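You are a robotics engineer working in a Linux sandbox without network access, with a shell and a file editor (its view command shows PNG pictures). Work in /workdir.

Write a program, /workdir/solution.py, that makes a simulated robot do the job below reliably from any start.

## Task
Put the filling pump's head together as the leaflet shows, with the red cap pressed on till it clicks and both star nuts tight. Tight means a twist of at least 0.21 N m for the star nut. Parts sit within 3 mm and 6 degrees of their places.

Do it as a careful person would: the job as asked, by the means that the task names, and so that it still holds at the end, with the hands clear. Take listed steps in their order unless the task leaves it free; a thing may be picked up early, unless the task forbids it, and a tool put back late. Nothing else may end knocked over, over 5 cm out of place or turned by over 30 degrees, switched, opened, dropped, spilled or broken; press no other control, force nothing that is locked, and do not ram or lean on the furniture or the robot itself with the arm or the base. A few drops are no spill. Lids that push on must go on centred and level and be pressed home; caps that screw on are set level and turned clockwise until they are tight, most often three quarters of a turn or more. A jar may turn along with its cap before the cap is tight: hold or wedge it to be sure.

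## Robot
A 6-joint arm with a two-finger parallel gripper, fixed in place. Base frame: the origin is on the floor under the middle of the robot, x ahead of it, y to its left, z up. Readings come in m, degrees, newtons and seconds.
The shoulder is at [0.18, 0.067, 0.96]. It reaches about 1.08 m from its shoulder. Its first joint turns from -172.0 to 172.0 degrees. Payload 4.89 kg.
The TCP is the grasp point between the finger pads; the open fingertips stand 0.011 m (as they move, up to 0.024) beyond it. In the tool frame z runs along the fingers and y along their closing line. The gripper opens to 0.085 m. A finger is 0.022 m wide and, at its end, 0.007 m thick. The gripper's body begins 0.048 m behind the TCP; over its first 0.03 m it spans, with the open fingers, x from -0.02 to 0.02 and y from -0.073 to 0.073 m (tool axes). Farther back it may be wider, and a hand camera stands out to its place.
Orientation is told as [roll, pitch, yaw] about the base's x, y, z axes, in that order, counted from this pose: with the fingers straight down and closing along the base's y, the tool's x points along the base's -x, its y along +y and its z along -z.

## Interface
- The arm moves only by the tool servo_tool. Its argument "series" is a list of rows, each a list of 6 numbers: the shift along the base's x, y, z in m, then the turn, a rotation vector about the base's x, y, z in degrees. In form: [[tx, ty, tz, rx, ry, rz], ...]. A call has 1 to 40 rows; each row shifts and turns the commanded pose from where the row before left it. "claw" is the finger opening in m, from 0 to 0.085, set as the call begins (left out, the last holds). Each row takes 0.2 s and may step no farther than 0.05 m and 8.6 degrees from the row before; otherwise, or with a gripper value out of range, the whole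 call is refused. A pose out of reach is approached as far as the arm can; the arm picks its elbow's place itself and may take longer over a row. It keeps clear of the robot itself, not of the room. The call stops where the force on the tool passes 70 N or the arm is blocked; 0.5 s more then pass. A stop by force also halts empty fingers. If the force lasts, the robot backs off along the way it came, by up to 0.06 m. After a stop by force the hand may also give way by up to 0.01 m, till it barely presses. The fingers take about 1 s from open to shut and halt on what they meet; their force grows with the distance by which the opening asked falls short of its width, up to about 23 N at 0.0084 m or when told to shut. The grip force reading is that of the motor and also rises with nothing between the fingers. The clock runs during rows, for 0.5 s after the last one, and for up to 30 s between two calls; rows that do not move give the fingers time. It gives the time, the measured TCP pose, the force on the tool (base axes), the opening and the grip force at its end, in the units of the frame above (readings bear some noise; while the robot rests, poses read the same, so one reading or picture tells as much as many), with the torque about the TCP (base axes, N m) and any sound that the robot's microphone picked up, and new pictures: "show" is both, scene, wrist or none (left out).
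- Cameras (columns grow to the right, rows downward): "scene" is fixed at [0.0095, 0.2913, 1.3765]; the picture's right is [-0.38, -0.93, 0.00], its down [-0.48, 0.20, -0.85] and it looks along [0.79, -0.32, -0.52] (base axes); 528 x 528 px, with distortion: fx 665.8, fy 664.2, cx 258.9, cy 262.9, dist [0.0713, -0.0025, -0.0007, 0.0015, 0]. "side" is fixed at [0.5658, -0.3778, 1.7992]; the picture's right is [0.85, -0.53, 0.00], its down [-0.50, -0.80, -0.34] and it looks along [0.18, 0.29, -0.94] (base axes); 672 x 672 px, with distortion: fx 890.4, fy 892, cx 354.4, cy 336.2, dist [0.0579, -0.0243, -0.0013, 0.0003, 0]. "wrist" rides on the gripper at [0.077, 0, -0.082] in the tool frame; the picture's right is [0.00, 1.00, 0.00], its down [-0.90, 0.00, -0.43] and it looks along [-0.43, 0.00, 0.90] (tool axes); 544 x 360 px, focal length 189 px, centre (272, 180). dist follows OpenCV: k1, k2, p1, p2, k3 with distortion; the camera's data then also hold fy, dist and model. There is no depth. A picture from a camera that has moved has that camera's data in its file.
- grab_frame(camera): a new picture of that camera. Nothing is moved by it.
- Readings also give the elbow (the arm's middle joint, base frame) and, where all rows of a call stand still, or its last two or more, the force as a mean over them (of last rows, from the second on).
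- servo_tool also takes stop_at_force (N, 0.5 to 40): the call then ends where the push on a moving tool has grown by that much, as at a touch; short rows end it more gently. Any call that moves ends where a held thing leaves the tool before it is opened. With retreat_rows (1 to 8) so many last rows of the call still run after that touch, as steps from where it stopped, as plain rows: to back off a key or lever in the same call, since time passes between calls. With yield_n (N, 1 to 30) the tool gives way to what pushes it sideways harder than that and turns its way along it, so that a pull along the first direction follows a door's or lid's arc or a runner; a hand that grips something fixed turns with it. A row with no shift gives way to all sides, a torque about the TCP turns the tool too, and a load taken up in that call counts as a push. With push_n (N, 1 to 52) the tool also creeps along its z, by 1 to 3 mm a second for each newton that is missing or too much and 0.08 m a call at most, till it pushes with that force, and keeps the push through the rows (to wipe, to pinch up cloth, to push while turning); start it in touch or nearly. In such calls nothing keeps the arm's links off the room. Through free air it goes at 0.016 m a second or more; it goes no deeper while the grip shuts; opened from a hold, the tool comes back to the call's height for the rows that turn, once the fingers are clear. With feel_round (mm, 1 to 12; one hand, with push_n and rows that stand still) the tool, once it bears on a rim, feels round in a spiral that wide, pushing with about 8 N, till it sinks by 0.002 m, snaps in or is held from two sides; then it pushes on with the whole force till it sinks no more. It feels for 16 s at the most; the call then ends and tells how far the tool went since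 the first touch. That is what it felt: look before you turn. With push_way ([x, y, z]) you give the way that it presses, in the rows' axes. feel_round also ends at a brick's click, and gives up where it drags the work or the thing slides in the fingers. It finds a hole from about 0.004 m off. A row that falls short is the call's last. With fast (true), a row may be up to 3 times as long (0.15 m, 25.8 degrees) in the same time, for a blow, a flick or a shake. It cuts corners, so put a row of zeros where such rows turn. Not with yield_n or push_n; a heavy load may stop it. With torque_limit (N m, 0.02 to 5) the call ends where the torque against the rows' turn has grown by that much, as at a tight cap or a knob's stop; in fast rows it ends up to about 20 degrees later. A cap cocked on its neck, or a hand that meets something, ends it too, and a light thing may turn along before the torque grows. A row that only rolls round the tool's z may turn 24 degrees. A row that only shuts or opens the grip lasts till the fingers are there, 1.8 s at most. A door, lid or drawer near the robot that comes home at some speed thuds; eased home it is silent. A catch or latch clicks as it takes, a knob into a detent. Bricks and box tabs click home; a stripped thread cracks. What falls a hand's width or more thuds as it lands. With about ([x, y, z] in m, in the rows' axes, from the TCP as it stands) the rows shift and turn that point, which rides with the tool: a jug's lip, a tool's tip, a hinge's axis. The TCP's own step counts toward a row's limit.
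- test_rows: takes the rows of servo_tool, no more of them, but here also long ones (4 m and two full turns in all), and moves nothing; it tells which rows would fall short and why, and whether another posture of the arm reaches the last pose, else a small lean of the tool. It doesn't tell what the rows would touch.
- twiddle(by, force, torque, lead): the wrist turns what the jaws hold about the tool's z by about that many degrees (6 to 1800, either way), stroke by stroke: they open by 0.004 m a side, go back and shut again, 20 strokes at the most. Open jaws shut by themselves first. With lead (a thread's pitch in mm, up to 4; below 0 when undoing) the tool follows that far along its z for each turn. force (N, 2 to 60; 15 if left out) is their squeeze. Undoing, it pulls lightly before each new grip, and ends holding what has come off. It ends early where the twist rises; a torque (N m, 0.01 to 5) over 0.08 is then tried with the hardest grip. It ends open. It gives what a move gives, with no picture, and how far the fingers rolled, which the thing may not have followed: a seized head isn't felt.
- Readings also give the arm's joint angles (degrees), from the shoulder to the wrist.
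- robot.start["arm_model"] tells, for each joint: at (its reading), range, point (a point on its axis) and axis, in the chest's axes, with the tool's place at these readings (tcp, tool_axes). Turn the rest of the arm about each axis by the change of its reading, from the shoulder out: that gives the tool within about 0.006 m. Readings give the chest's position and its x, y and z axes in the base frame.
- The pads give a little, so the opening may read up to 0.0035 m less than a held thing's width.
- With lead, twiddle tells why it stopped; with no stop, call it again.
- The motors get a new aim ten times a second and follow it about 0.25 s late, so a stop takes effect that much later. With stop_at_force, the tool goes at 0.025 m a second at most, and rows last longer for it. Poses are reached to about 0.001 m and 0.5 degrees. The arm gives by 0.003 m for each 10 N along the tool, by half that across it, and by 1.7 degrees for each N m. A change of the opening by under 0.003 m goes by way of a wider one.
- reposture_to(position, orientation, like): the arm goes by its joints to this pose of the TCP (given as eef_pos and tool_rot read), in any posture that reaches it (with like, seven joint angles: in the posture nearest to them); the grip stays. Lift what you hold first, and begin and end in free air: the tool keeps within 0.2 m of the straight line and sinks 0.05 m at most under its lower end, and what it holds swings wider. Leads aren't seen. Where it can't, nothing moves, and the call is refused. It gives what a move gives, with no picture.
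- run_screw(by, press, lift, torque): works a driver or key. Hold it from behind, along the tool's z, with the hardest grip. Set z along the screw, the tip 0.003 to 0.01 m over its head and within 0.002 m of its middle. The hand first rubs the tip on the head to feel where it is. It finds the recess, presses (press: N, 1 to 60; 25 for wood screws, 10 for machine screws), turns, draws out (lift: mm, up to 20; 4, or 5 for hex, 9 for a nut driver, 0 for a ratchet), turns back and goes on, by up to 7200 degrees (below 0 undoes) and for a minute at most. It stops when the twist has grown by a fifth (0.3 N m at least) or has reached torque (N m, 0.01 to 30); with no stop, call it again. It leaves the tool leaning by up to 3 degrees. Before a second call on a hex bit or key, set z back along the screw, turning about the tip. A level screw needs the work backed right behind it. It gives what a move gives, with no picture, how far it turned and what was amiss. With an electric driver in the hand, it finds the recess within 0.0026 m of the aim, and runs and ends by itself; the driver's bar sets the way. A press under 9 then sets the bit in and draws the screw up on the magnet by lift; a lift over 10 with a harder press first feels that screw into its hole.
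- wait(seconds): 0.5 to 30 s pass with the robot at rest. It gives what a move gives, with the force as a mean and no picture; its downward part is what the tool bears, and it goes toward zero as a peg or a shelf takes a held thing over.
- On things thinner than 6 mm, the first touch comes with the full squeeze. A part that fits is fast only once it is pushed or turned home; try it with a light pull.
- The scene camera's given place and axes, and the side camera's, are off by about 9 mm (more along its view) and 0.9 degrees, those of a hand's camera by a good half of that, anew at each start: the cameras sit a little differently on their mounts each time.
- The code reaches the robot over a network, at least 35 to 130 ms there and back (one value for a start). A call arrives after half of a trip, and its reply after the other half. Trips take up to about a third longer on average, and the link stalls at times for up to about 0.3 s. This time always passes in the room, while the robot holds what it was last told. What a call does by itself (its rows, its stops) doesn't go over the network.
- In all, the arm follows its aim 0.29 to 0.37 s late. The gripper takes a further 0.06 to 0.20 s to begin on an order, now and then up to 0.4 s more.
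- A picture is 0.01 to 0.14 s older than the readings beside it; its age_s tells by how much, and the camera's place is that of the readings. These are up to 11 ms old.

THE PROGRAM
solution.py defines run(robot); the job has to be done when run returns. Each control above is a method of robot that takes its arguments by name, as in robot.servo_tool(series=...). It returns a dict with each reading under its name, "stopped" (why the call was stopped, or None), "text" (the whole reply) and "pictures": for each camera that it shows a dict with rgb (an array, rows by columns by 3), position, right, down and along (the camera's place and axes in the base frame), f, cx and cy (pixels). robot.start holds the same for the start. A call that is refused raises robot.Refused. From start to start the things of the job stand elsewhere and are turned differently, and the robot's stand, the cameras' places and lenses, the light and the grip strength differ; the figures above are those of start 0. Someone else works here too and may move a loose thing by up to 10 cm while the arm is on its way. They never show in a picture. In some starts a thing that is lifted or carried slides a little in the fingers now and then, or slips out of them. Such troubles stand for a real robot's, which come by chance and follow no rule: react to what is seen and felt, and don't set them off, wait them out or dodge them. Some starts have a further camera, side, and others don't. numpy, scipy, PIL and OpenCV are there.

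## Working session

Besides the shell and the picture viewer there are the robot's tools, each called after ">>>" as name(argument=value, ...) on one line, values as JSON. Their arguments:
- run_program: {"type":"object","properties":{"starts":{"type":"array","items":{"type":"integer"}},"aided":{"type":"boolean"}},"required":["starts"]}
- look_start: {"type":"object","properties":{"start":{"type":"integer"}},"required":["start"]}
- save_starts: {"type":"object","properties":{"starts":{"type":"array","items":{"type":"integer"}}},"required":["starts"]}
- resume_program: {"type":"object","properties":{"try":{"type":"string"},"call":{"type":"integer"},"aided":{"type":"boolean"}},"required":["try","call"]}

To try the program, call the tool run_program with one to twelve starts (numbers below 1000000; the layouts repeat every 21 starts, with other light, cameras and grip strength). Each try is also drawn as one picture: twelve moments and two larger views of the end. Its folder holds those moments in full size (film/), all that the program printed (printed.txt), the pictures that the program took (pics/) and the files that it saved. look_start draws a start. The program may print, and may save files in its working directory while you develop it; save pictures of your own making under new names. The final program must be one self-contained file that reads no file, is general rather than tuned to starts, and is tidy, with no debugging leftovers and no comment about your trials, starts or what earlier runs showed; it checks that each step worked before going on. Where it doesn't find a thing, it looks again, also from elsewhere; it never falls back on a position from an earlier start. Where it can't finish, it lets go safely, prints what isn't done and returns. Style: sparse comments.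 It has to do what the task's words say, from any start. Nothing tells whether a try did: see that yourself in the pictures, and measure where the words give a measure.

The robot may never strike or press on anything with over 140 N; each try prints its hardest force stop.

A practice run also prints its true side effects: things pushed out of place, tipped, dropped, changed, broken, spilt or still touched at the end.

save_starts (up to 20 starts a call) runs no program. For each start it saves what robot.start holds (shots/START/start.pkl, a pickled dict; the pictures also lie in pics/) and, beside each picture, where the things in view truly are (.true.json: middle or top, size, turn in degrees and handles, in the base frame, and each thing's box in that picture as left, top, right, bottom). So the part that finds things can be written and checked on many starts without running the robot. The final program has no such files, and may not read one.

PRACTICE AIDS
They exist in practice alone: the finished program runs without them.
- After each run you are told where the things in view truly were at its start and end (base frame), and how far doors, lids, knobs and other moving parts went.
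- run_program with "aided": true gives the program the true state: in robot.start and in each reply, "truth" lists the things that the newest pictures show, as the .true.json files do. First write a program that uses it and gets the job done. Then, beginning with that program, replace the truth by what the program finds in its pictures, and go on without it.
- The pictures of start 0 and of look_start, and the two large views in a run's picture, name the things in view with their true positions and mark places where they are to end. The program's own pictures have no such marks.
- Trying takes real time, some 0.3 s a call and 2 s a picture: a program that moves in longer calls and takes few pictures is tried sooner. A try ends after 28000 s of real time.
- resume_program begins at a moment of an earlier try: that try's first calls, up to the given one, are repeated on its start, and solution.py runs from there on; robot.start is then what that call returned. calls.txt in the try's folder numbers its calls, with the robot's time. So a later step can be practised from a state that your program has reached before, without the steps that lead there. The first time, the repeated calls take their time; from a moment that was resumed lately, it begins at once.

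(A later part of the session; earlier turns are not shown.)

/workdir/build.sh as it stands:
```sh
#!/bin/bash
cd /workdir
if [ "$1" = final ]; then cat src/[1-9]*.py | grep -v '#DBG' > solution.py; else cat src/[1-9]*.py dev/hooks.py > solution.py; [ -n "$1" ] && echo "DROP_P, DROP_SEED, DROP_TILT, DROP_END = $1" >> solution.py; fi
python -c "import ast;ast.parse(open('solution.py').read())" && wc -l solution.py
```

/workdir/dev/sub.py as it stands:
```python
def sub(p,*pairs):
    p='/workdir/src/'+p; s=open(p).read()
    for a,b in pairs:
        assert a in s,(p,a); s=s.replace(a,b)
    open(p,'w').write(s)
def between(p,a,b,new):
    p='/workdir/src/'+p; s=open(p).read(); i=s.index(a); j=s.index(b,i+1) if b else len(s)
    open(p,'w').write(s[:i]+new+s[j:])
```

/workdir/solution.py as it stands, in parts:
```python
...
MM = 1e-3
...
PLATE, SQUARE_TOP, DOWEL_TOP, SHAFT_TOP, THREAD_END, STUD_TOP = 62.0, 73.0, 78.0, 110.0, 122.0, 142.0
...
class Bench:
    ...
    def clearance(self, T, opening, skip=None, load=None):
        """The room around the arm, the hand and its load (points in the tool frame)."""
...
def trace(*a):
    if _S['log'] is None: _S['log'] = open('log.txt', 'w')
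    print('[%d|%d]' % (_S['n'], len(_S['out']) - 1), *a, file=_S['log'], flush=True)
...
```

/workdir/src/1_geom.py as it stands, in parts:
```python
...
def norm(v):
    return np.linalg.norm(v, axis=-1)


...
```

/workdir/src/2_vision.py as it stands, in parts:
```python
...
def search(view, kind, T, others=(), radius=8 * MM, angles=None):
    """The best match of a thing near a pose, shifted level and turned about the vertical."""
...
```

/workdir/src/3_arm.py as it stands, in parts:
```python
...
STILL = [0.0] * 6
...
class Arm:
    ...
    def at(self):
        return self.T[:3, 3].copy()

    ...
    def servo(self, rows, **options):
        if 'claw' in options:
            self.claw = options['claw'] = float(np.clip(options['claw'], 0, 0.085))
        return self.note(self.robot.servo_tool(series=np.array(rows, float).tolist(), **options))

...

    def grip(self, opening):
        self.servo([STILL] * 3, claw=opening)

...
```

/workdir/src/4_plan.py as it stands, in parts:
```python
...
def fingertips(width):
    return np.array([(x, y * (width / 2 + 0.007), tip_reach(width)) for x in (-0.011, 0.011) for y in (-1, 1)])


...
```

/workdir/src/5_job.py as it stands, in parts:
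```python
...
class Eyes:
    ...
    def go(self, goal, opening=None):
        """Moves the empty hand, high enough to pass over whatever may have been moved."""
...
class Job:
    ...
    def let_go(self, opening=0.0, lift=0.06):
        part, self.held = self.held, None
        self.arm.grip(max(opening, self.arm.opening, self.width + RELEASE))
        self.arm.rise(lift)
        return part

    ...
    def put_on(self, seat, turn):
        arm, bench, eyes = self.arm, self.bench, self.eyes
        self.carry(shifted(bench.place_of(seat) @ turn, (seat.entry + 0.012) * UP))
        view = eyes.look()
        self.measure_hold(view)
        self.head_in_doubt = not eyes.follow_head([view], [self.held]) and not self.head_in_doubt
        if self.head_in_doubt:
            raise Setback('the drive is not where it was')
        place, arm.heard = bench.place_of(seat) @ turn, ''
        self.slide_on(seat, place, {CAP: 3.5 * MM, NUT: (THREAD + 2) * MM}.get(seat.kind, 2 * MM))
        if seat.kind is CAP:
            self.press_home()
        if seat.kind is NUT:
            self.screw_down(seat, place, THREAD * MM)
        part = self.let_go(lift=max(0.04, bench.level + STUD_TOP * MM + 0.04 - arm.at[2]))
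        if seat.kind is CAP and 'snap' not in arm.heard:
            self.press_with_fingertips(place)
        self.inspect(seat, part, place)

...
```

>>> run_program(starts=[210,212,213,218,221,224,225,226,228,230,222,211], aided=true)

```text
start 210: the program ran to its end; ended at 892 s after 265 calls; force stops 0; side effects: none; picture: runs/018_start210/film.png
truly, at the start (base frame, m): pump drive middle [0.831, -0.019, 0.811], turned -132.0 degrees; pump rotor middle [0.59, 0.22, 0.759], turned -128.0 degrees; pump roller middle [0.974, -0.142, 0.75], turned 127.0 degrees; pump roller middle [0.603, 0.055, 0.75], turned 77.0 degrees; pump roller middle [0.818, 0.166, 0.75], turned -128.0 degrees; pump roller middle [0.621, 0.1, 0.75], turned 173.0 degrees; rotor disc middle [0.717, 0.071, 0.744], turned 177.0 degrees; track shoe middle [0.891, -0.155, 0.768], turned -64.0 degrees; track shoe middle [1.032, -0.195, 0.768], turned -144.0 degrees; rotor guard middle [0.793, -0.181, 0.745], turned -52.0 degrees; retaining cap middle [0.938, -0.239, 0.747], turned 154.0 degrees; star nut middle [0.707, -0.11, 0.748], turned 173.0 degrees; star nut middle [1.051, -0.125, 0.748], turned -73.0 degrees
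truly, at the end (base frame, m): pump drive middle [0.831, -0.019, 0.811], turned -132.0 degrees; pump rotor middle [0.831, -0.019, 0.821], turned -132.0 degrees; pump roller middle [0.847, -0.033, 0.822], turned 118.0 degrees; pump roller middle [0.816, -0.006, 0.822], turned 36.0 degrees; pump roller middle [0.845, -0.003, 0.822], turned -91.0 degrees; pump roller middle [0.818, -0.035, 0.822], turned -121.0 degrees; rotor disc middle [0.832, -0.019, 0.836], turned 138.0 degrees; track shoe middle [0.799, -0.055, 0.83], turned -132.0 degrees; track shoe middle [0.864, 0.018, 0.83], turned 48.0 degrees; rotor guard middle [0.831, -0.019, 0.863], turned 49.0 degrees; retaining cap middle [0.831, -0.019, 0.848], turned 166.0 degrees; star nut middle [0.781, -0.049, 0.876], turned 136.0 degrees; star nut middle [0.881, 0.012, 0.876], turned -44.0 degrees; pump leaflet middle [0.99, 0.177, 0.873], turned -44.0 degrees

start 212: the program ran to its end; ended at 833 s after 221 calls; force stops 0; side effects: none; picture: runs/018_start212/film.png
truly, at the start (base frame, m): pump drive middle [0.52, -0.438, 0.811], turned -91.0 degrees; pump rotor middle [0.388, -0.212, 0.759], turned -53.0 degrees; pump roller middle [0.344, -0.426, 0.75], turned -127.0 degrees; pump roller middle [0.59, -0.561, 0.75], turned 10.0 degrees; pump roller middle [0.33, -0.628, 0.75], turned -28.0 degrees; pump roller middle [0.397, -0.444, 0.75], turned -38.0 degrees; rotor disc middle [0.654, -0.254, 0.744], turned 62.0 degrees; track shoe middle [0.617, -0.638, 0.768], turned 100.0 degrees; track shoe middle [0.616, -0.742, 0.768], turned -10.0 degrees; rotor guard middle [0.404, -0.568, 0.745], turned -92.0 degrees; retaining cap middle [0.441, -0.729, 0.747], turned 152.0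 degrees; star nut middle [0.517, -0.656, 0.748], turned -26.0 degrees; star nut middle [0.518, -0.73, 0.748], turned 0.0 degrees; pump leaflet middle [0.784, -0.527, 0.873], turned -93.0 degrees
truly, at the end (base frame, m): pump drive middle [0.519, -0.437, 0.811], turned -91.0 degrees; pump rotor middle [0.52, -0.437, 0.821], turned -91.0 degrees; pump roller middle [0.499, -0.437, 0.822], turned -50.0 degrees; pump roller middle [0.52, -0.417, 0.822], turned -5.0 degrees; pump roller middle [0.519, -0.458, 0.822], turned -37.0 degrees; pump roller middle [0.541, -0.438, 0.822], turned 25.0 degrees; rotor disc middle [0.52, -0.438, 0.836], turned 0.0 degrees; track shoe middle [0.519, -0.487, 0.83], turned -91.0 degrees; track shoe middle [0.52, -0.388, 0.83], turned 89.0 degrees; rotor guard middle [0.519, -0.437, 0.863], turned -91.0 degrees; retaining cap middle [0.519, -0.437, 0.848], turned 155.0 degrees; star nut middle [0.501, -0.493, 0.876], turned -9.0 degrees; star nut middle [0.537, -0.382, 0.876], turned 0.0 degrees; pump leaflet middle [0.784, -0.527, 0.873], turned -93.0 degrees

start 213: the program ran to its end; ended at 964 s after 308 calls; force stops 0; side effects: none; picture: runs/018_start213/film.png
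truly, at the start (base frame, m): pump drive middle [0.556, -0.521, 0.811], turned -90.0 degrees; pump rotor middle [0.555, -0.677, 0.759], turned -166.0 degrees; pump roller middle [0.382, -0.508, 0.75], turned 134.0 degrees; pump roller middle [0.356, -0.207, 0.75], turned 95.0 degrees; pump roller middle [0.445, -0.405, 0.75], turned -17.0 degrees; pump roller middle [0.635, -0.393, 0.75], turned 68.0 degrees; rotor disc middle [0.462, -0.325, 0.744], turned 146.0 degrees; track shoe middle [0.487, -0.776, 0.768], turned 5.0 degrees; track shoe middle [0.674, -0.796, 0.768], turned -3.0 degrees; rotor guard middle [0.375, -0.626, 0.745], turned -93.0 degrees; retaining cap middle [0.444, -0.552, 0.747], turned -76.0 degrees; star nut middle [0.642, -0.658, 0.748], turned 78.0 degrees; star nut middle [0.439, -0.692, 0.748], turned -2.0 degrees
truly, at the end (base frame, m): pump drive middle [0.556, -0.521, 0.811], turned -91.0 degrees; pump rotor middle [0.556, -0.521, 0.821], turned 180.0 degrees; pump roller middle [0.535, -0.521, 0.822], turned -143.0 degrees; pump roller middle [0.557, -0.542, 0.822], turned 61.0 degrees; pump roller middle [0.556, -0.5, 0.822], turned -40.0 degrees; pump roller middle [0.577, -0.521, 0.822], turned 135.0 degrees; rotor disc middle [0.557, -0.521, 0.836], turned 89.0 degrees; track shoe middle [0.555, -0.569, 0.83], turned -90.0 degrees; track shoe middle [0.556, -0.472, 0.83], turned 89.0 degrees; rotor guard middle [0.556, -0.521, 0.863], turned -91.0 degrees; retaining cap middle [0.556, -0.521, 0.848], turned -102.0 degrees; star nut middle [0.539, -0.577, 0.876], turned 56.0 degrees; star nut middle [0.574, -0.465, 0.876], turned -6.0 degrees; pump leaflet middle [0.784, -0.485, 0.873], turned -89.0 degrees

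start 218: the program ran to its end; ended at 870 s after 257 calls; force stops 0; side effects: none; picture: runs/018_start218/film.png
truly, at the start (base frame, m): pump drive middle [0.465, -0.69, 0.811], turned -90.0 degrees; pump rotor middle [0.463, -0.448, 0.759], turned 51.0 degrees; pump roller middle [0.413, -0.363, 0.75], turned -123.0 degrees; pump roller middle [0.608, -0.699, 0.75], turned 84.0 degrees; pump roller middle [0.399, -0.549, 0.75], turned 174.0 degrees; pump roller middle [0.567, -0.47, 0.75], turned 64.0 degrees; rotor disc middle [0.508, -0.542, 0.744], turned 1.0 degrees; track shoe middle [0.463, -0.907, 0.768], turned -160.0 degrees; track shoe middle [0.546, -0.833, 0.768], turned 3.0 degrees; rotor guard middle [0.336, -0.731, 0.745], turned -71.0 degrees; retaining cap middle [0.564, -0.746, 0.747], turned -102.0 degrees; star nut middle [0.329, -0.873, 0.748], turned 18.0 degrees; star nut middle [0.309, -0.605, 0.748], turned 0.0 degrees
truly, at the end (base frame, m): pump drive middle [0.465, -0.69, 0.811], turned -90.0 degrees; pump rotor middle [0.465, -0.69, 0.821], turned -1.0 degrees; pump roller middle [0.465, -0.711, 0.822], turned -150.0 degrees; pump roller middle [0.486, -0.69, 0.822], turned 145.0 degrees; pump roller middle [0.465, -0.669, 0.822], turned 149.0 degrees; pump roller middle [0.445, -0.69, 0.822], turned 124.0 degrees; rotor disc middle [0.466, -0.69, 0.836], turned -1.0 degrees; track shoe middle [0.465, -0.64, 0.83], turned 89.0 degrees; track shoe middle [0.466, -0.738, 0.83], turned -90.0 degrees; rotor guard middle [0.465, -0.69, 0.863], turned -90.0 degrees; retaining cap middle [0.465, -0.69, 0.848], turned 12.0 degrees; star nut middle [0.482, -0.634, 0.876], turned -5.0 degrees; star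 nut middle [0.448, -0.746, 0.876], turned -67.0 degrees; pump leaflet middle [0.764, -0.651, 0.873], turned -100.0 degrees

start 221: the program ran to its end; ended at 975 s after 313 calls; force stops 0; side effects: none; picture: runs/018_start221/film.png
truly, at the start (base frame, m): pump drive middle [0.442, -0.658, 0.811], turned -70.0 degrees; pump rotor middle [0.602, -0.493, 0.759], turned -72.0 degrees; pump roller middle [0.316, -0.524, 0.75], turned 148.0 degrees; pump roller middle [0.248, -0.467, 0.75], turned 6.0 degrees; pump roller middle [0.311, -0.828, 0.75], turned 50.0 degrees; pump roller middle [0.275, -0.564, 0.75], turned -118.0 degrees; rotor disc middle [0.482, -0.465, 0.744], turned -95.0 degrees; track shoe middle [0.446, -0.848, 0.768], turned 105.0 degrees; track shoe middle [0.502, -0.944, 0.768], turned 81.0 degrees; rotor guard middle [0.286, -0.675, 0.745], turned -83.0 degrees; retaining cap middle [0.27, -0.873, 0.747], turned -82.0 degrees; star nut middle [0.346, -0.953, 0.748], turned -81.0 degrees; star nut middle [0.257, -0.813, 0.748], turned 64.0 degrees
truly, at the end (base frame, m): pump drive middle [0.442, -0.658, 0.811], turned -70.0 degrees; pump rotor middle [0.442, -0.657, 0.821], turned -71.0 degrees; pump roller middle [0.462, -0.65, 0.822], turned -111.0 degrees; pump roller middle [0.449, -0.676, 0.822], turned 3.0 degrees; pump roller middle [0.421, -0.664, 0.822], turned -16.0 degrees; pump roller middle [0.434, -0.638, 0.822], turned -102.0 degrees; rotor disc middle [0.441, -0.658, 0.836], turned -160.0 degrees; track shoe middle [0.46, -0.703, 0.83], turned -72.0 degrees; track shoe middle [0.424, -0.612, 0.83], turned 111.0 degrees; rotor guard middle [0.442, -0.657, 0.863], turned -70.0 degrees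; retaining cap middle [0.442, -0.658, 0.848], turned -70.0 degrees; star nut middle [0.438, -0.599, 0.876], turned -103.0 degrees; star nut middle [0.445, -0.716, 0.876], turned 80.0 degrees; pump leaflet middle [0.691, -0.771, 0.873], turned -95.0 degrees

start 224: the program ran to its end; ended at 858 s after 241 calls; force stops 0; side effects: none; picture: runs/018_start224/film.png
truly, at the start (base frame, m): pump drive middle [0.682, -0.024, 0.811], turned -137.0 degrees; pump rotor middle [0.907, 0.192, 0.759], turned 27.0 degrees; pump roller middle [0.853, -0.028, 0.75], turned 150.0 degrees; pump roller middle [0.795, 0.173, 0.75], turned -25.0 degrees; pump roller middle [0.504, -0.046, 0.75], turned -151.0 degrees; pump roller middle [0.855, 0.085, 0.75], turned -75.0 degrees; rotor disc middle [0.93, 0.052, 0.744], turned 5.0 degrees; track shoe middle [0.696, 0.137, 0.768], turned -55.0 degrees; track shoe middle [0.7, -0.199, 0.768], turned 115.0 degrees; rotor guard middle [0.592, 0.064, 0.745], turned 52.0 degrees; retaining cap middle [0.726, -0.137, 0.747], turned 39.0 degrees; star nut middle [0.482, -0.161, 0.748], turned 76.0 degrees; star nut middle [0.66, -0.325, 0.748], turned -117.0 degrees; membrane ring middle [0.474, -0.615, 0.747], turned 45.0 degrees
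truly, at the end (base frame, m): pump drive middle [0.682, -0.024, 0.811], turned -137.0 degrees; pump rotor middle [0.682, -0.024, 0.821], turned 43.0 degrees; pump roller middle [0.697, -0.01, 0.822], turned -168.0 degrees; pump roller middle [0.697, -0.04, 0.822], turned -70.0 degrees; pump roller middle [0.667, -0.008, 0.822], turned -163.0 degrees; pump roller middle [0.667, -0.039, 0.822], turned -25.0 degrees; rotor disc middle [0.682, -0.024, 0.836], turned 43.0 degrees; track shoe middle [0.647, -0.057, 0.83], turned -137.0 degrees; track shoe middle [0.718, 0.009, 0.83], turned 43.0 degrees; rotor guard middle [0.682, -0.023, 0.863], turned 43.0 degrees; retaining cap middle [0.682, -0.024, 0.848], turned -74.0 degrees; star nut middle [0.629, -0.049, 0.876], turned 71.0 degrees; star nut middle [0.735, 0.002, 0.876], turned -168.0 degrees; pump leaflet middle [0.931, -0.223, 0.873], turned -142.0 degrees

start 225: the program ran to its end; ended at 852 s after 244 calls; force stops 0; side effects: none; picture: runs/018_start225/film.png
truly, at the start (base frame, m): pump drive middle [0.824, -0.099, 0.811], turned -46.0 degrees; pump rotor middle [0.583, -0.104, 0.759], turned 44.0 degrees; pump roller middle [0.668, -0.106, 0.75], turned 25.0 degrees; pump roller middle [0.683, -0.013, 0.75], turned -159.0 degrees; pump roller middle [0.598, 0.012, 0.75], turned -79.0 degrees; pump roller middle [0.754, 0.03, 0.75], turned 66.0 degrees; rotor disc middle [0.566, 0.114, 0.744], turned -135.0 degrees; track shoe middle [0.854, -0.37, 0.768], turned 29.0 degrees; track shoe middle [0.977, -0.239, 0.768], turned 160.0 degrees; rotor guard middle [0.742, -0.283, 0.745], turned 118.0 degrees; retaining cap middle [0.913, -0.211, 0.747], turned 176.0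 degrees; star nut middle [0.618, -0.175, 0.748], turned -122.0 degrees; star nut middle [1.074, -0.16, 0.748], turned -16.0 degrees; blue source line middle [0.58, 0.346, 0.743]
truly, at the end (base frame, m): pump drive middle [0.824, -0.099, 0.811], turned -46.0 degrees; pump rotor middle [0.824, -0.099, 0.821], turned 44.0 degrees; pump roller middle [0.81, -0.084, 0.822], turned 13.0 degrees; pump roller middle [0.81, -0.113, 0.822], turned -87.0 degrees; pump roller middle [0.839, -0.114, 0.822], turned -112.0 degrees; pump roller middle [0.839, -0.084, 0.822], turned 112.0 degrees; rotor disc middle [0.824, -0.099, 0.836], turned 135.0 degrees; track shoe middle [0.858, -0.134, 0.83], turned -46.0 degrees; track shoe middle [0.789, -0.064, 0.83], turned 134.0 degrees; rotor guard middle [0.825, -0.099, 0.863], turned 134.0 degrees; retaining cap middle [0.824, -0.099, 0.848], turned 176.0 degrees; star nut middle [0.85, -0.151, 0.876], turned 160.0 degrees; star nut middle [0.797, -0.047, 0.876], turned 39.0 degrees; pump leaflet middle [0.954, 0.113, 0.873], turned -37.0 degrees

start 226: the program ran to its end; ended at 907 s after 265 calls; force stops 0; side effects: none; picture: runs/018_start226/film.png
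truly, at the start (base frame, m): pump drive middle [0.517, -0.6, 0.811], turned -86.0 degrees; pump rotor middle [0.576, -0.438, 0.759], turned 82.0 degrees; pump roller middle [0.442, -0.278, 0.75], turned 97.0 degrees; pump roller middle [0.431, -0.452, 0.75], turned -160.0 degrees; pump roller middle [0.615, -0.543, 0.75], turned -163.0 degrees; pump roller middle [0.464, -0.334, 0.75], turned -42.0 degrees; rotor disc middle [0.666, -0.404, 0.744], turned 159.0 degrees; track shoe middle [0.484, -0.856, 0.768], turned -34.0 degrees; track shoe middle [0.417, -0.77, 0.768], turned 164.0 degrees; rotor guard middle [0.374, -0.629, 0.745], turned -121.0 degrees; retaining cap middle [0.614, -0.764, 0.747], turned 90.0 degrees; star nut middle [0.502, -0.732, 0.748], turned 21.0 degrees; star nut middle [0.355, -0.43, 0.748], turned 45.0 degrees; blue source line middle [0.705, -0.115, 0.743]; red source line middle [0.705, -0.025, 0.743]; blue line plug middle [0.832, -0.137, 0.746], turned -90.0 degrees
truly, at the end (base frame, m): pump drive middle [0.517, -0.601, 0.811], turned -87.0 degrees; pump rotor middle [0.517, -0.6, 0.821], turned 93.0 degrees; pump roller middle [0.538, -0.599, 0.822], turned 154.0 degrees; pump roller middle [0.497, -0.601, 0.822], turned -79.0 degrees; pump roller middle [0.516, -0.58, 0.822], turned -86.0 degrees; pump roller middle [0.519, -0.621, 0.822], turned -71.0 degrees; rotor disc middle [0.517, -0.6, 0.836], turned -177.0 degrees; track shoe middle [0.515, -0.552, 0.83], turned 93.0 degrees; track shoe middle [0.521, -0.65, 0.83], turned -86.0 degrees; rotor guard middle [0.518, -0.601, 0.863], turned -87.0 degrees; retaining cap middle [0.517, -0.601, 0.848], turned 82.0 degrees; star nut middle [0.531, -0.544, 0.876],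 turned -56.0 degrees; star nut middle [0.504, -0.657, 0.876], turned 2.0 degrees; pump leaflet middle [0.783, -0.678, 0.873], turned -87.0 degrees

start 228: the program ran to its end; ended at 827 s after 246 calls; force stops 0; side effects: none; picture: runs/018_start228/film.png
truly, at the start (base frame, m): pump drive middle [0.39, 0.665, 0.811], turned 0.0 degrees; pump rotor middle [0.255, 0.681, 0.759], turned 83.0 degrees; pump roller middle [0.548, 0.629, 0.75], turned 119.0 degrees; pump roller middle [0.305, 0.76, 0.75], turned 74.0 degrees; pump roller middle [0.253, 0.595, 0.75], turned -15.0 degrees; pump roller middle [0.378, 0.494, 0.75], turned -131.0 degrees; rotor disc middle [0.126, 0.57, 0.744], turned -44.0 degrees; track shoe middle [0.475, 0.769, 0.768], turned 105.0 degrees; track shoe middle [0.59, 0.76, 0.768], turned 43.0 degrees; rotor guard middle [0.5, 0.533, 0.745], turned -18.0 degrees; retaining cap middle [0.644, 0.492, 0.747], turned -44.0 degrees; star nut middle [0.663, 0.544, 0.748], turned 48.0 degrees; star nut middle [0.61, 0.69, 0.748], turned -87.0 degrees
truly, at the end (base frame, m): pump drive middle [0.39, 0.665, 0.811], turned 0.0 degrees; pump rotor middle [0.39, 0.664, 0.821], turned 90.0 degrees; pump roller middle [0.39, 0.643, 0.822], turned 174.0 degrees; pump roller middle [0.39, 0.685, 0.822], turned 82.0 degrees; pump roller middle [0.369, 0.664, 0.822], turned -66.0 degrees; pump roller middle [0.41, 0.664, 0.822], turned -177.0 degrees; rotor disc middle [0.391, 0.664, 0.836], turned 0.0 degrees; track shoe middle [0.439, 0.665, 0.83], turned 0.0 degrees; track shoe middle [0.341, 0.665, 0.83], turned -180.0 degrees; rotor guard middle [0.39, 0.665, 0.863], turned 0.0 degrees; retaining cap middle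 [0.39, 0.665, 0.848], turned -23.0 degrees; star nut middle [0.334, 0.682, 0.876], turned 27.0 degrees; star nut middle [0.446, 0.648, 0.876], turned -93.0 degrees; pump leaflet middle [0.381, 0.966, 0.873], turned 17.0 degrees

start 230: the program ran to its end; ended at 809 s after 221 calls; force stops 0; side effects: none; picture: runs/018_start230/film.png
truly, at the start (base frame, m): pump drive middle [0.475, -0.529, 0.811], turned -93.0 degrees; pump rotor middle [0.521, -0.39, 0.759], turned -167.0 degrees; pump roller middle [0.327, -0.274, 0.75], turned 124.0 degrees; pump roller middle [0.505, -0.301, 0.75], turned 30.0 degrees; pump roller middle [0.601, -0.307, 0.75], turned -37.0 degrees; pump roller middle [0.397, -0.295, 0.75], turned -77.0 degrees; rotor disc middle [0.438, -0.383, 0.744], turned -85.0 degrees; track shoe middle [0.316, -0.726, 0.768], turned 58.0 degrees; track shoe middle [0.49, -0.677, 0.768], turned 78.0 degrees; rotor guard middle [0.332, -0.424, 0.745], turned 70.0 degrees; retaining cap middle [0.373, -0.597, 0.747], turned -62.0 degrees; star nut middle [0.58, -0.61, 0.748], turned 135.0 degrees; star nut middle [0.4, -0.789, 0.748], turned -139.0 degrees
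truly, at the end (base frame, m): pump drive middle [0.475, -0.529, 0.811], turned -93.0 degrees; pump rotor middle [0.475, -0.529, 0.821], turned 177.0 degrees; pump roller middle [0.475, -0.55, 0.822], turned 101.0 degrees; pump roller middle [0.497, -0.53, 0.822], turned 78.0 degrees; pump roller middle [0.455, -0.529, 0.822], turned 12.0 degrees; pump roller middle [0.476, -0.508, 0.822], turned -116.0 degrees; rotor disc middle [0.476, -0.529, 0.836], turned -92.0 degrees; track shoe middle [0.478, -0.481, 0.83], turned 87.0 degrees; track shoe middle [0.472, -0.578, 0.83], turned -93.0 degrees; rotor guard middle [0.475, -0.529, 0.863], turned 86.0 degrees; retaining cap middle [0.475, -0.529, 0.848], turned -118.0 degrees; star nut middle [0.455, -0.584, 0.876], turned -7.0 degrees; star nut middle [0.495, -0.474, 0.876], turned -124.0 degrees; pump leaflet middle [0.747, -0.58, 0.873], turned -81.0 degrees

start 222: the program ran to its end; ended at 897 s after 262 calls; force stops 0; side effects: none; picture: runs/018_start222/film.png
truly, at the start (base frame, m): pump drive middle [0.445, -0.656, 0.811], turned -90.0 degrees; pump rotor middle [0.445, -0.457, 0.759], turned 104.0 degrees; pump roller middle [0.314, -0.754, 0.75], turned -158.0 degrees; pump roller middle [0.54, -0.471, 0.75], turned 44.0 degrees; pump roller middle [0.346, -0.69, 0.75], turned 117.0 degrees; pump roller middle [0.579, -0.366, 0.75], turned -81.0 degrees; rotor disc middle [0.522, -0.299, 0.744], turned 148.0 degrees; track shoe middle [0.443, -0.838, 0.768], turned 17.0 degrees; track shoe middle [0.568, -0.786, 0.768], turned 1.0 degrees; rotor guard middle [0.325, -0.58, 0.745], turned -91.0 degrees; retaining cap middle [0.366, -0.845, 0.747], turned -129.0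 degrees; star nut middle [0.475, -0.909, 0.748], turned 135.0 degrees; star nut middle [0.293, -0.839, 0.748], turned 65.0 degrees
truly, at the end (base frame, m): pump drive middle [0.445, -0.655, 0.811], turned -90.0 degrees; pump rotor middle [0.446, -0.655, 0.821], turned 90.0 degrees; pump roller middle [0.446, -0.635, 0.822], turned -160.0 degrees; pump roller middle [0.425, -0.655, 0.822], turned -168.0 degrees; pump roller middle [0.467, -0.655, 0.822], turned 126.0 degrees; pump roller middle [0.446, -0.676, 0.822], turned -125.0 degrees; rotor disc middle [0.446, -0.655, 0.836], turned 180.0 degrees; track shoe middle [0.446, -0.607, 0.83], turned 90.0 degrees; track shoe middle [0.446, -0.705, 0.83], turned -90.0 degrees; rotor guard middle [0.446, -0.655, 0.863], turned -90.0 degrees; retaining cap middle [0.445, -0.655, 0.848], turned -105.0 degrees; star nut middle [0.462, -0.599, 0.876], turned 119.0 degrees; star nut middle [0.428, -0.711, 0.876], turned 0.0 degrees; pump leaflet middle [0.717, -0.606, 0.873], turned -91.0 degrees

start 211: the program ran to its end; ended at 861 s after 254 calls; force stops 0; side effects: none; picture: runs/018_start211/film.png
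truly, at the start (base frame, m): pump drive middle [0.457, -0.65, 0.811], turned -105.0 degrees; pump rotor middle [0.56, -0.402, 0.759], turned 3.0 degrees; pump roller middle [0.367, -0.429, 0.75], turned 58.0 degrees; pump roller middle [0.468, -0.494, 0.75], turned -107.0 degrees; pump roller middle [0.463, -0.293, 0.75], turned 94.0 degrees; pump roller middle [0.341, -0.647, 0.75], turned 87.0 degrees; rotor disc middle [0.426, -0.399, 0.744], turned -97.0 degrees; track shoe middle [0.372, -0.816, 0.768], turned -141.0 degrees; track shoe middle [0.28, -0.805, 0.768], turned -57.0 degrees; rotor guard middle [0.278, -0.653, 0.745], turned -93.0 degrees; retaining cap middle [0.497, -0.807, 0.747], turned 127.0 degrees; star nut middle [0.438, -0.926, 0.748], turned -26.0 degrees; star nut middle [0.322, -0.475, 0.748], turned 21.0 degrees; blue source line middle [0.605, -0.165, 0.743]; red source line middle [0.605, -0.076, 0.743]; blue line plug middle [0.731, -0.187, 0.746], turned -90.0 degrees
truly, at the end (base frame, m): pump drive middle [0.457, -0.65, 0.811], turned -105.0 degrees; pump rotor middle [0.457, -0.65, 0.821], turned -14.0 degrees; pump roller middle [0.436, -0.645, 0.822], turned 119.0 degrees; pump roller middle [0.462, -0.63, 0.822], turned -137.0 degrees; pump roller middle [0.453, -0.67, 0.822], turned 46.0 degrees; pump roller middle [0.477, -0.655, 0.822], turned 129.0 degrees; rotor disc middle [0.458, -0.65, 0.836], turned 167.0 degrees; track shoe middle [0.444, -0.697, 0.83], turned -105.0 degrees; track shoe middle [0.469, -0.603, 0.83], turned 74.0 degrees; rotor guard middle [0.457, -0.65, 0.863], turned -105.0 degrees; retaining cap middle [0.457, -0.65, 0.848], turned -143.0 degrees; star nut middle [0.488, -0.601, 0.876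], turned -20.0 degrees; star nut middle [0.426, -0.7, 0.876], turned 41.0 degrees; pump leaflet middle [0.689, -0.673, 0.873], turned -87.0 degrees
```

```bash
cd /workdir && tail -2 solution.py && cat dev/sum.py && python dev/sum.py 018 | cut -c1-200
```

```text
    if not isinstance(e, Setback):
        import traceback; trace('CRASH', traceback.format_exc())
import sys,glob,re
for d in sorted(glob.glob(f'/workdir/runs/{sys.argv[1]}_*'),key=lambda d:int(d.split('start')[1])):
    try: L=open(d+'/log.txt').read().split('\n')
    except Exception: print(d,'no log'); continue
    print('##',d.split('/')[-1],open(d+'/printed.txt').read().strip()[-300:])
    for l in L:
        if re.search(sys.argv[2] if len(sys.argv)>2 else 'SETBACK|DROP|SLID|END|gone|fingertips|crack',l): print('   ',l[:230])
## 018_start210 
    [265|51] END t 892.1 cpu 49 left []
## 018_start211 
    [254|58] END t 860.9 cpu 55 left []
## 018_start212 
    [148|39]   SLID [ 0.11 -0.2  15.82] [ 0.   -0.26  0.63] 0.85
    [221|49] END t 833.3 cpu 57 left []
## 018_start213 
    [308|71] END t 964.2 cpu 60 left []
## 018_start218 
    [257|51] END t 870.1 cpu 47 left []
## 018_start221 
    [184|40]   SLID [-17.24  -0.32   9.49] [ -0.24 -15.41  -1.85] 0.39
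    [184|40] SETBACK the track shoe does not sit in the fingers as it should
    [313|57] END t 974.7 cpu 51 left []
## 018_start222 
    [72|22] SETBACK the roller slipped out of the fingers
    [238|55]   SLID [ 0.39  0.02 -2.49] [ 0.01 -0.65  0.14] 0.7
    [262|56] END t 896.9 cpu 54 left []
## 018_start224 
    [100|28] SETBACK the rotor disc did not come between the fingers
    [116|34]   SLID [-0.66  0.9  -1.16] [-0.06  0.3   0.08] 0.84
    [241|53] END t 857.9 cpu 43 left []
## 018_start225 
    [244|50] END t 852.3 cpu 65 left []
## 018_start226 
    [145|37] SETBACK shoe 1 does not show in its place
    [265|55] END t 907.3 cpu 62 left []
## 018_start228 
    [246|49] END t 827.4 cpu 45 left []
## 018_start230 
    [221|48] END t 809.0 cpu 46 left []
```

```bash
cd /workdir && for d in runs/018_*; do echo "$d printed: $(wc -c < $d/printed.txt)  snap: $(grep -c "press.*snap\|fingertips.*snap" $d/log.txt) tighten: $(grep -h tighten $d/log.txt | awk '{printf "%.2f ", $3}') crack: $(grep -c crack $d/log.txt) feel: $(grep -c ' feel ' $d/log.txt)"; done; cat runs/018_start213/printed.txt | head
```

```text
runs/018_start210 printed: 0  snap: 0 tighten: 0.39 0.39  crack: 0 feel: 2
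runs/018_start211 printed: 0  snap: 1 tighten: 0.37 0.41  crack: 0 feel: 0
runs/018_start212 printed: 0  snap: 0 tighten: 0.56 0.38  crack: 0 feel: 1
runs/018_start213 printed: 0  snap: 1 tighten: 0.41 0.48  crack: 0 feel: 1
runs/018_start218 printed: 0  snap: 0 tighten: 0.40 0.38  crack: 0 feel: 1
runs/018_start221 printed: 0  snap: 1 tighten: 0.38 0.43  crack: 0 feel: 4
runs/018_start222 printed: 0  snap: 1 tighten: 0.38 0.39  crack: 0 feel: 3
runs/018_start224 printed: 0  snap: 0 tighten: 0.39 0.40  crack: 0 feel: 2
runs/018_start225 printed: 0  snap: 1 tighten: 0.43 0.38  crack: 0 feel: 1
runs/018_start226 printed: 0  snap: 1 tighten: 0.42 0.38  crack: 0 feel: 3
runs/018_start228 printed: 0  snap: 1 tighten: 0.42 0.41  crack: 0 feel: 1
runs/018_start230 printed: 0  snap: 1 tighten: 0.43 0.38  crack: 0 feel: 1
```

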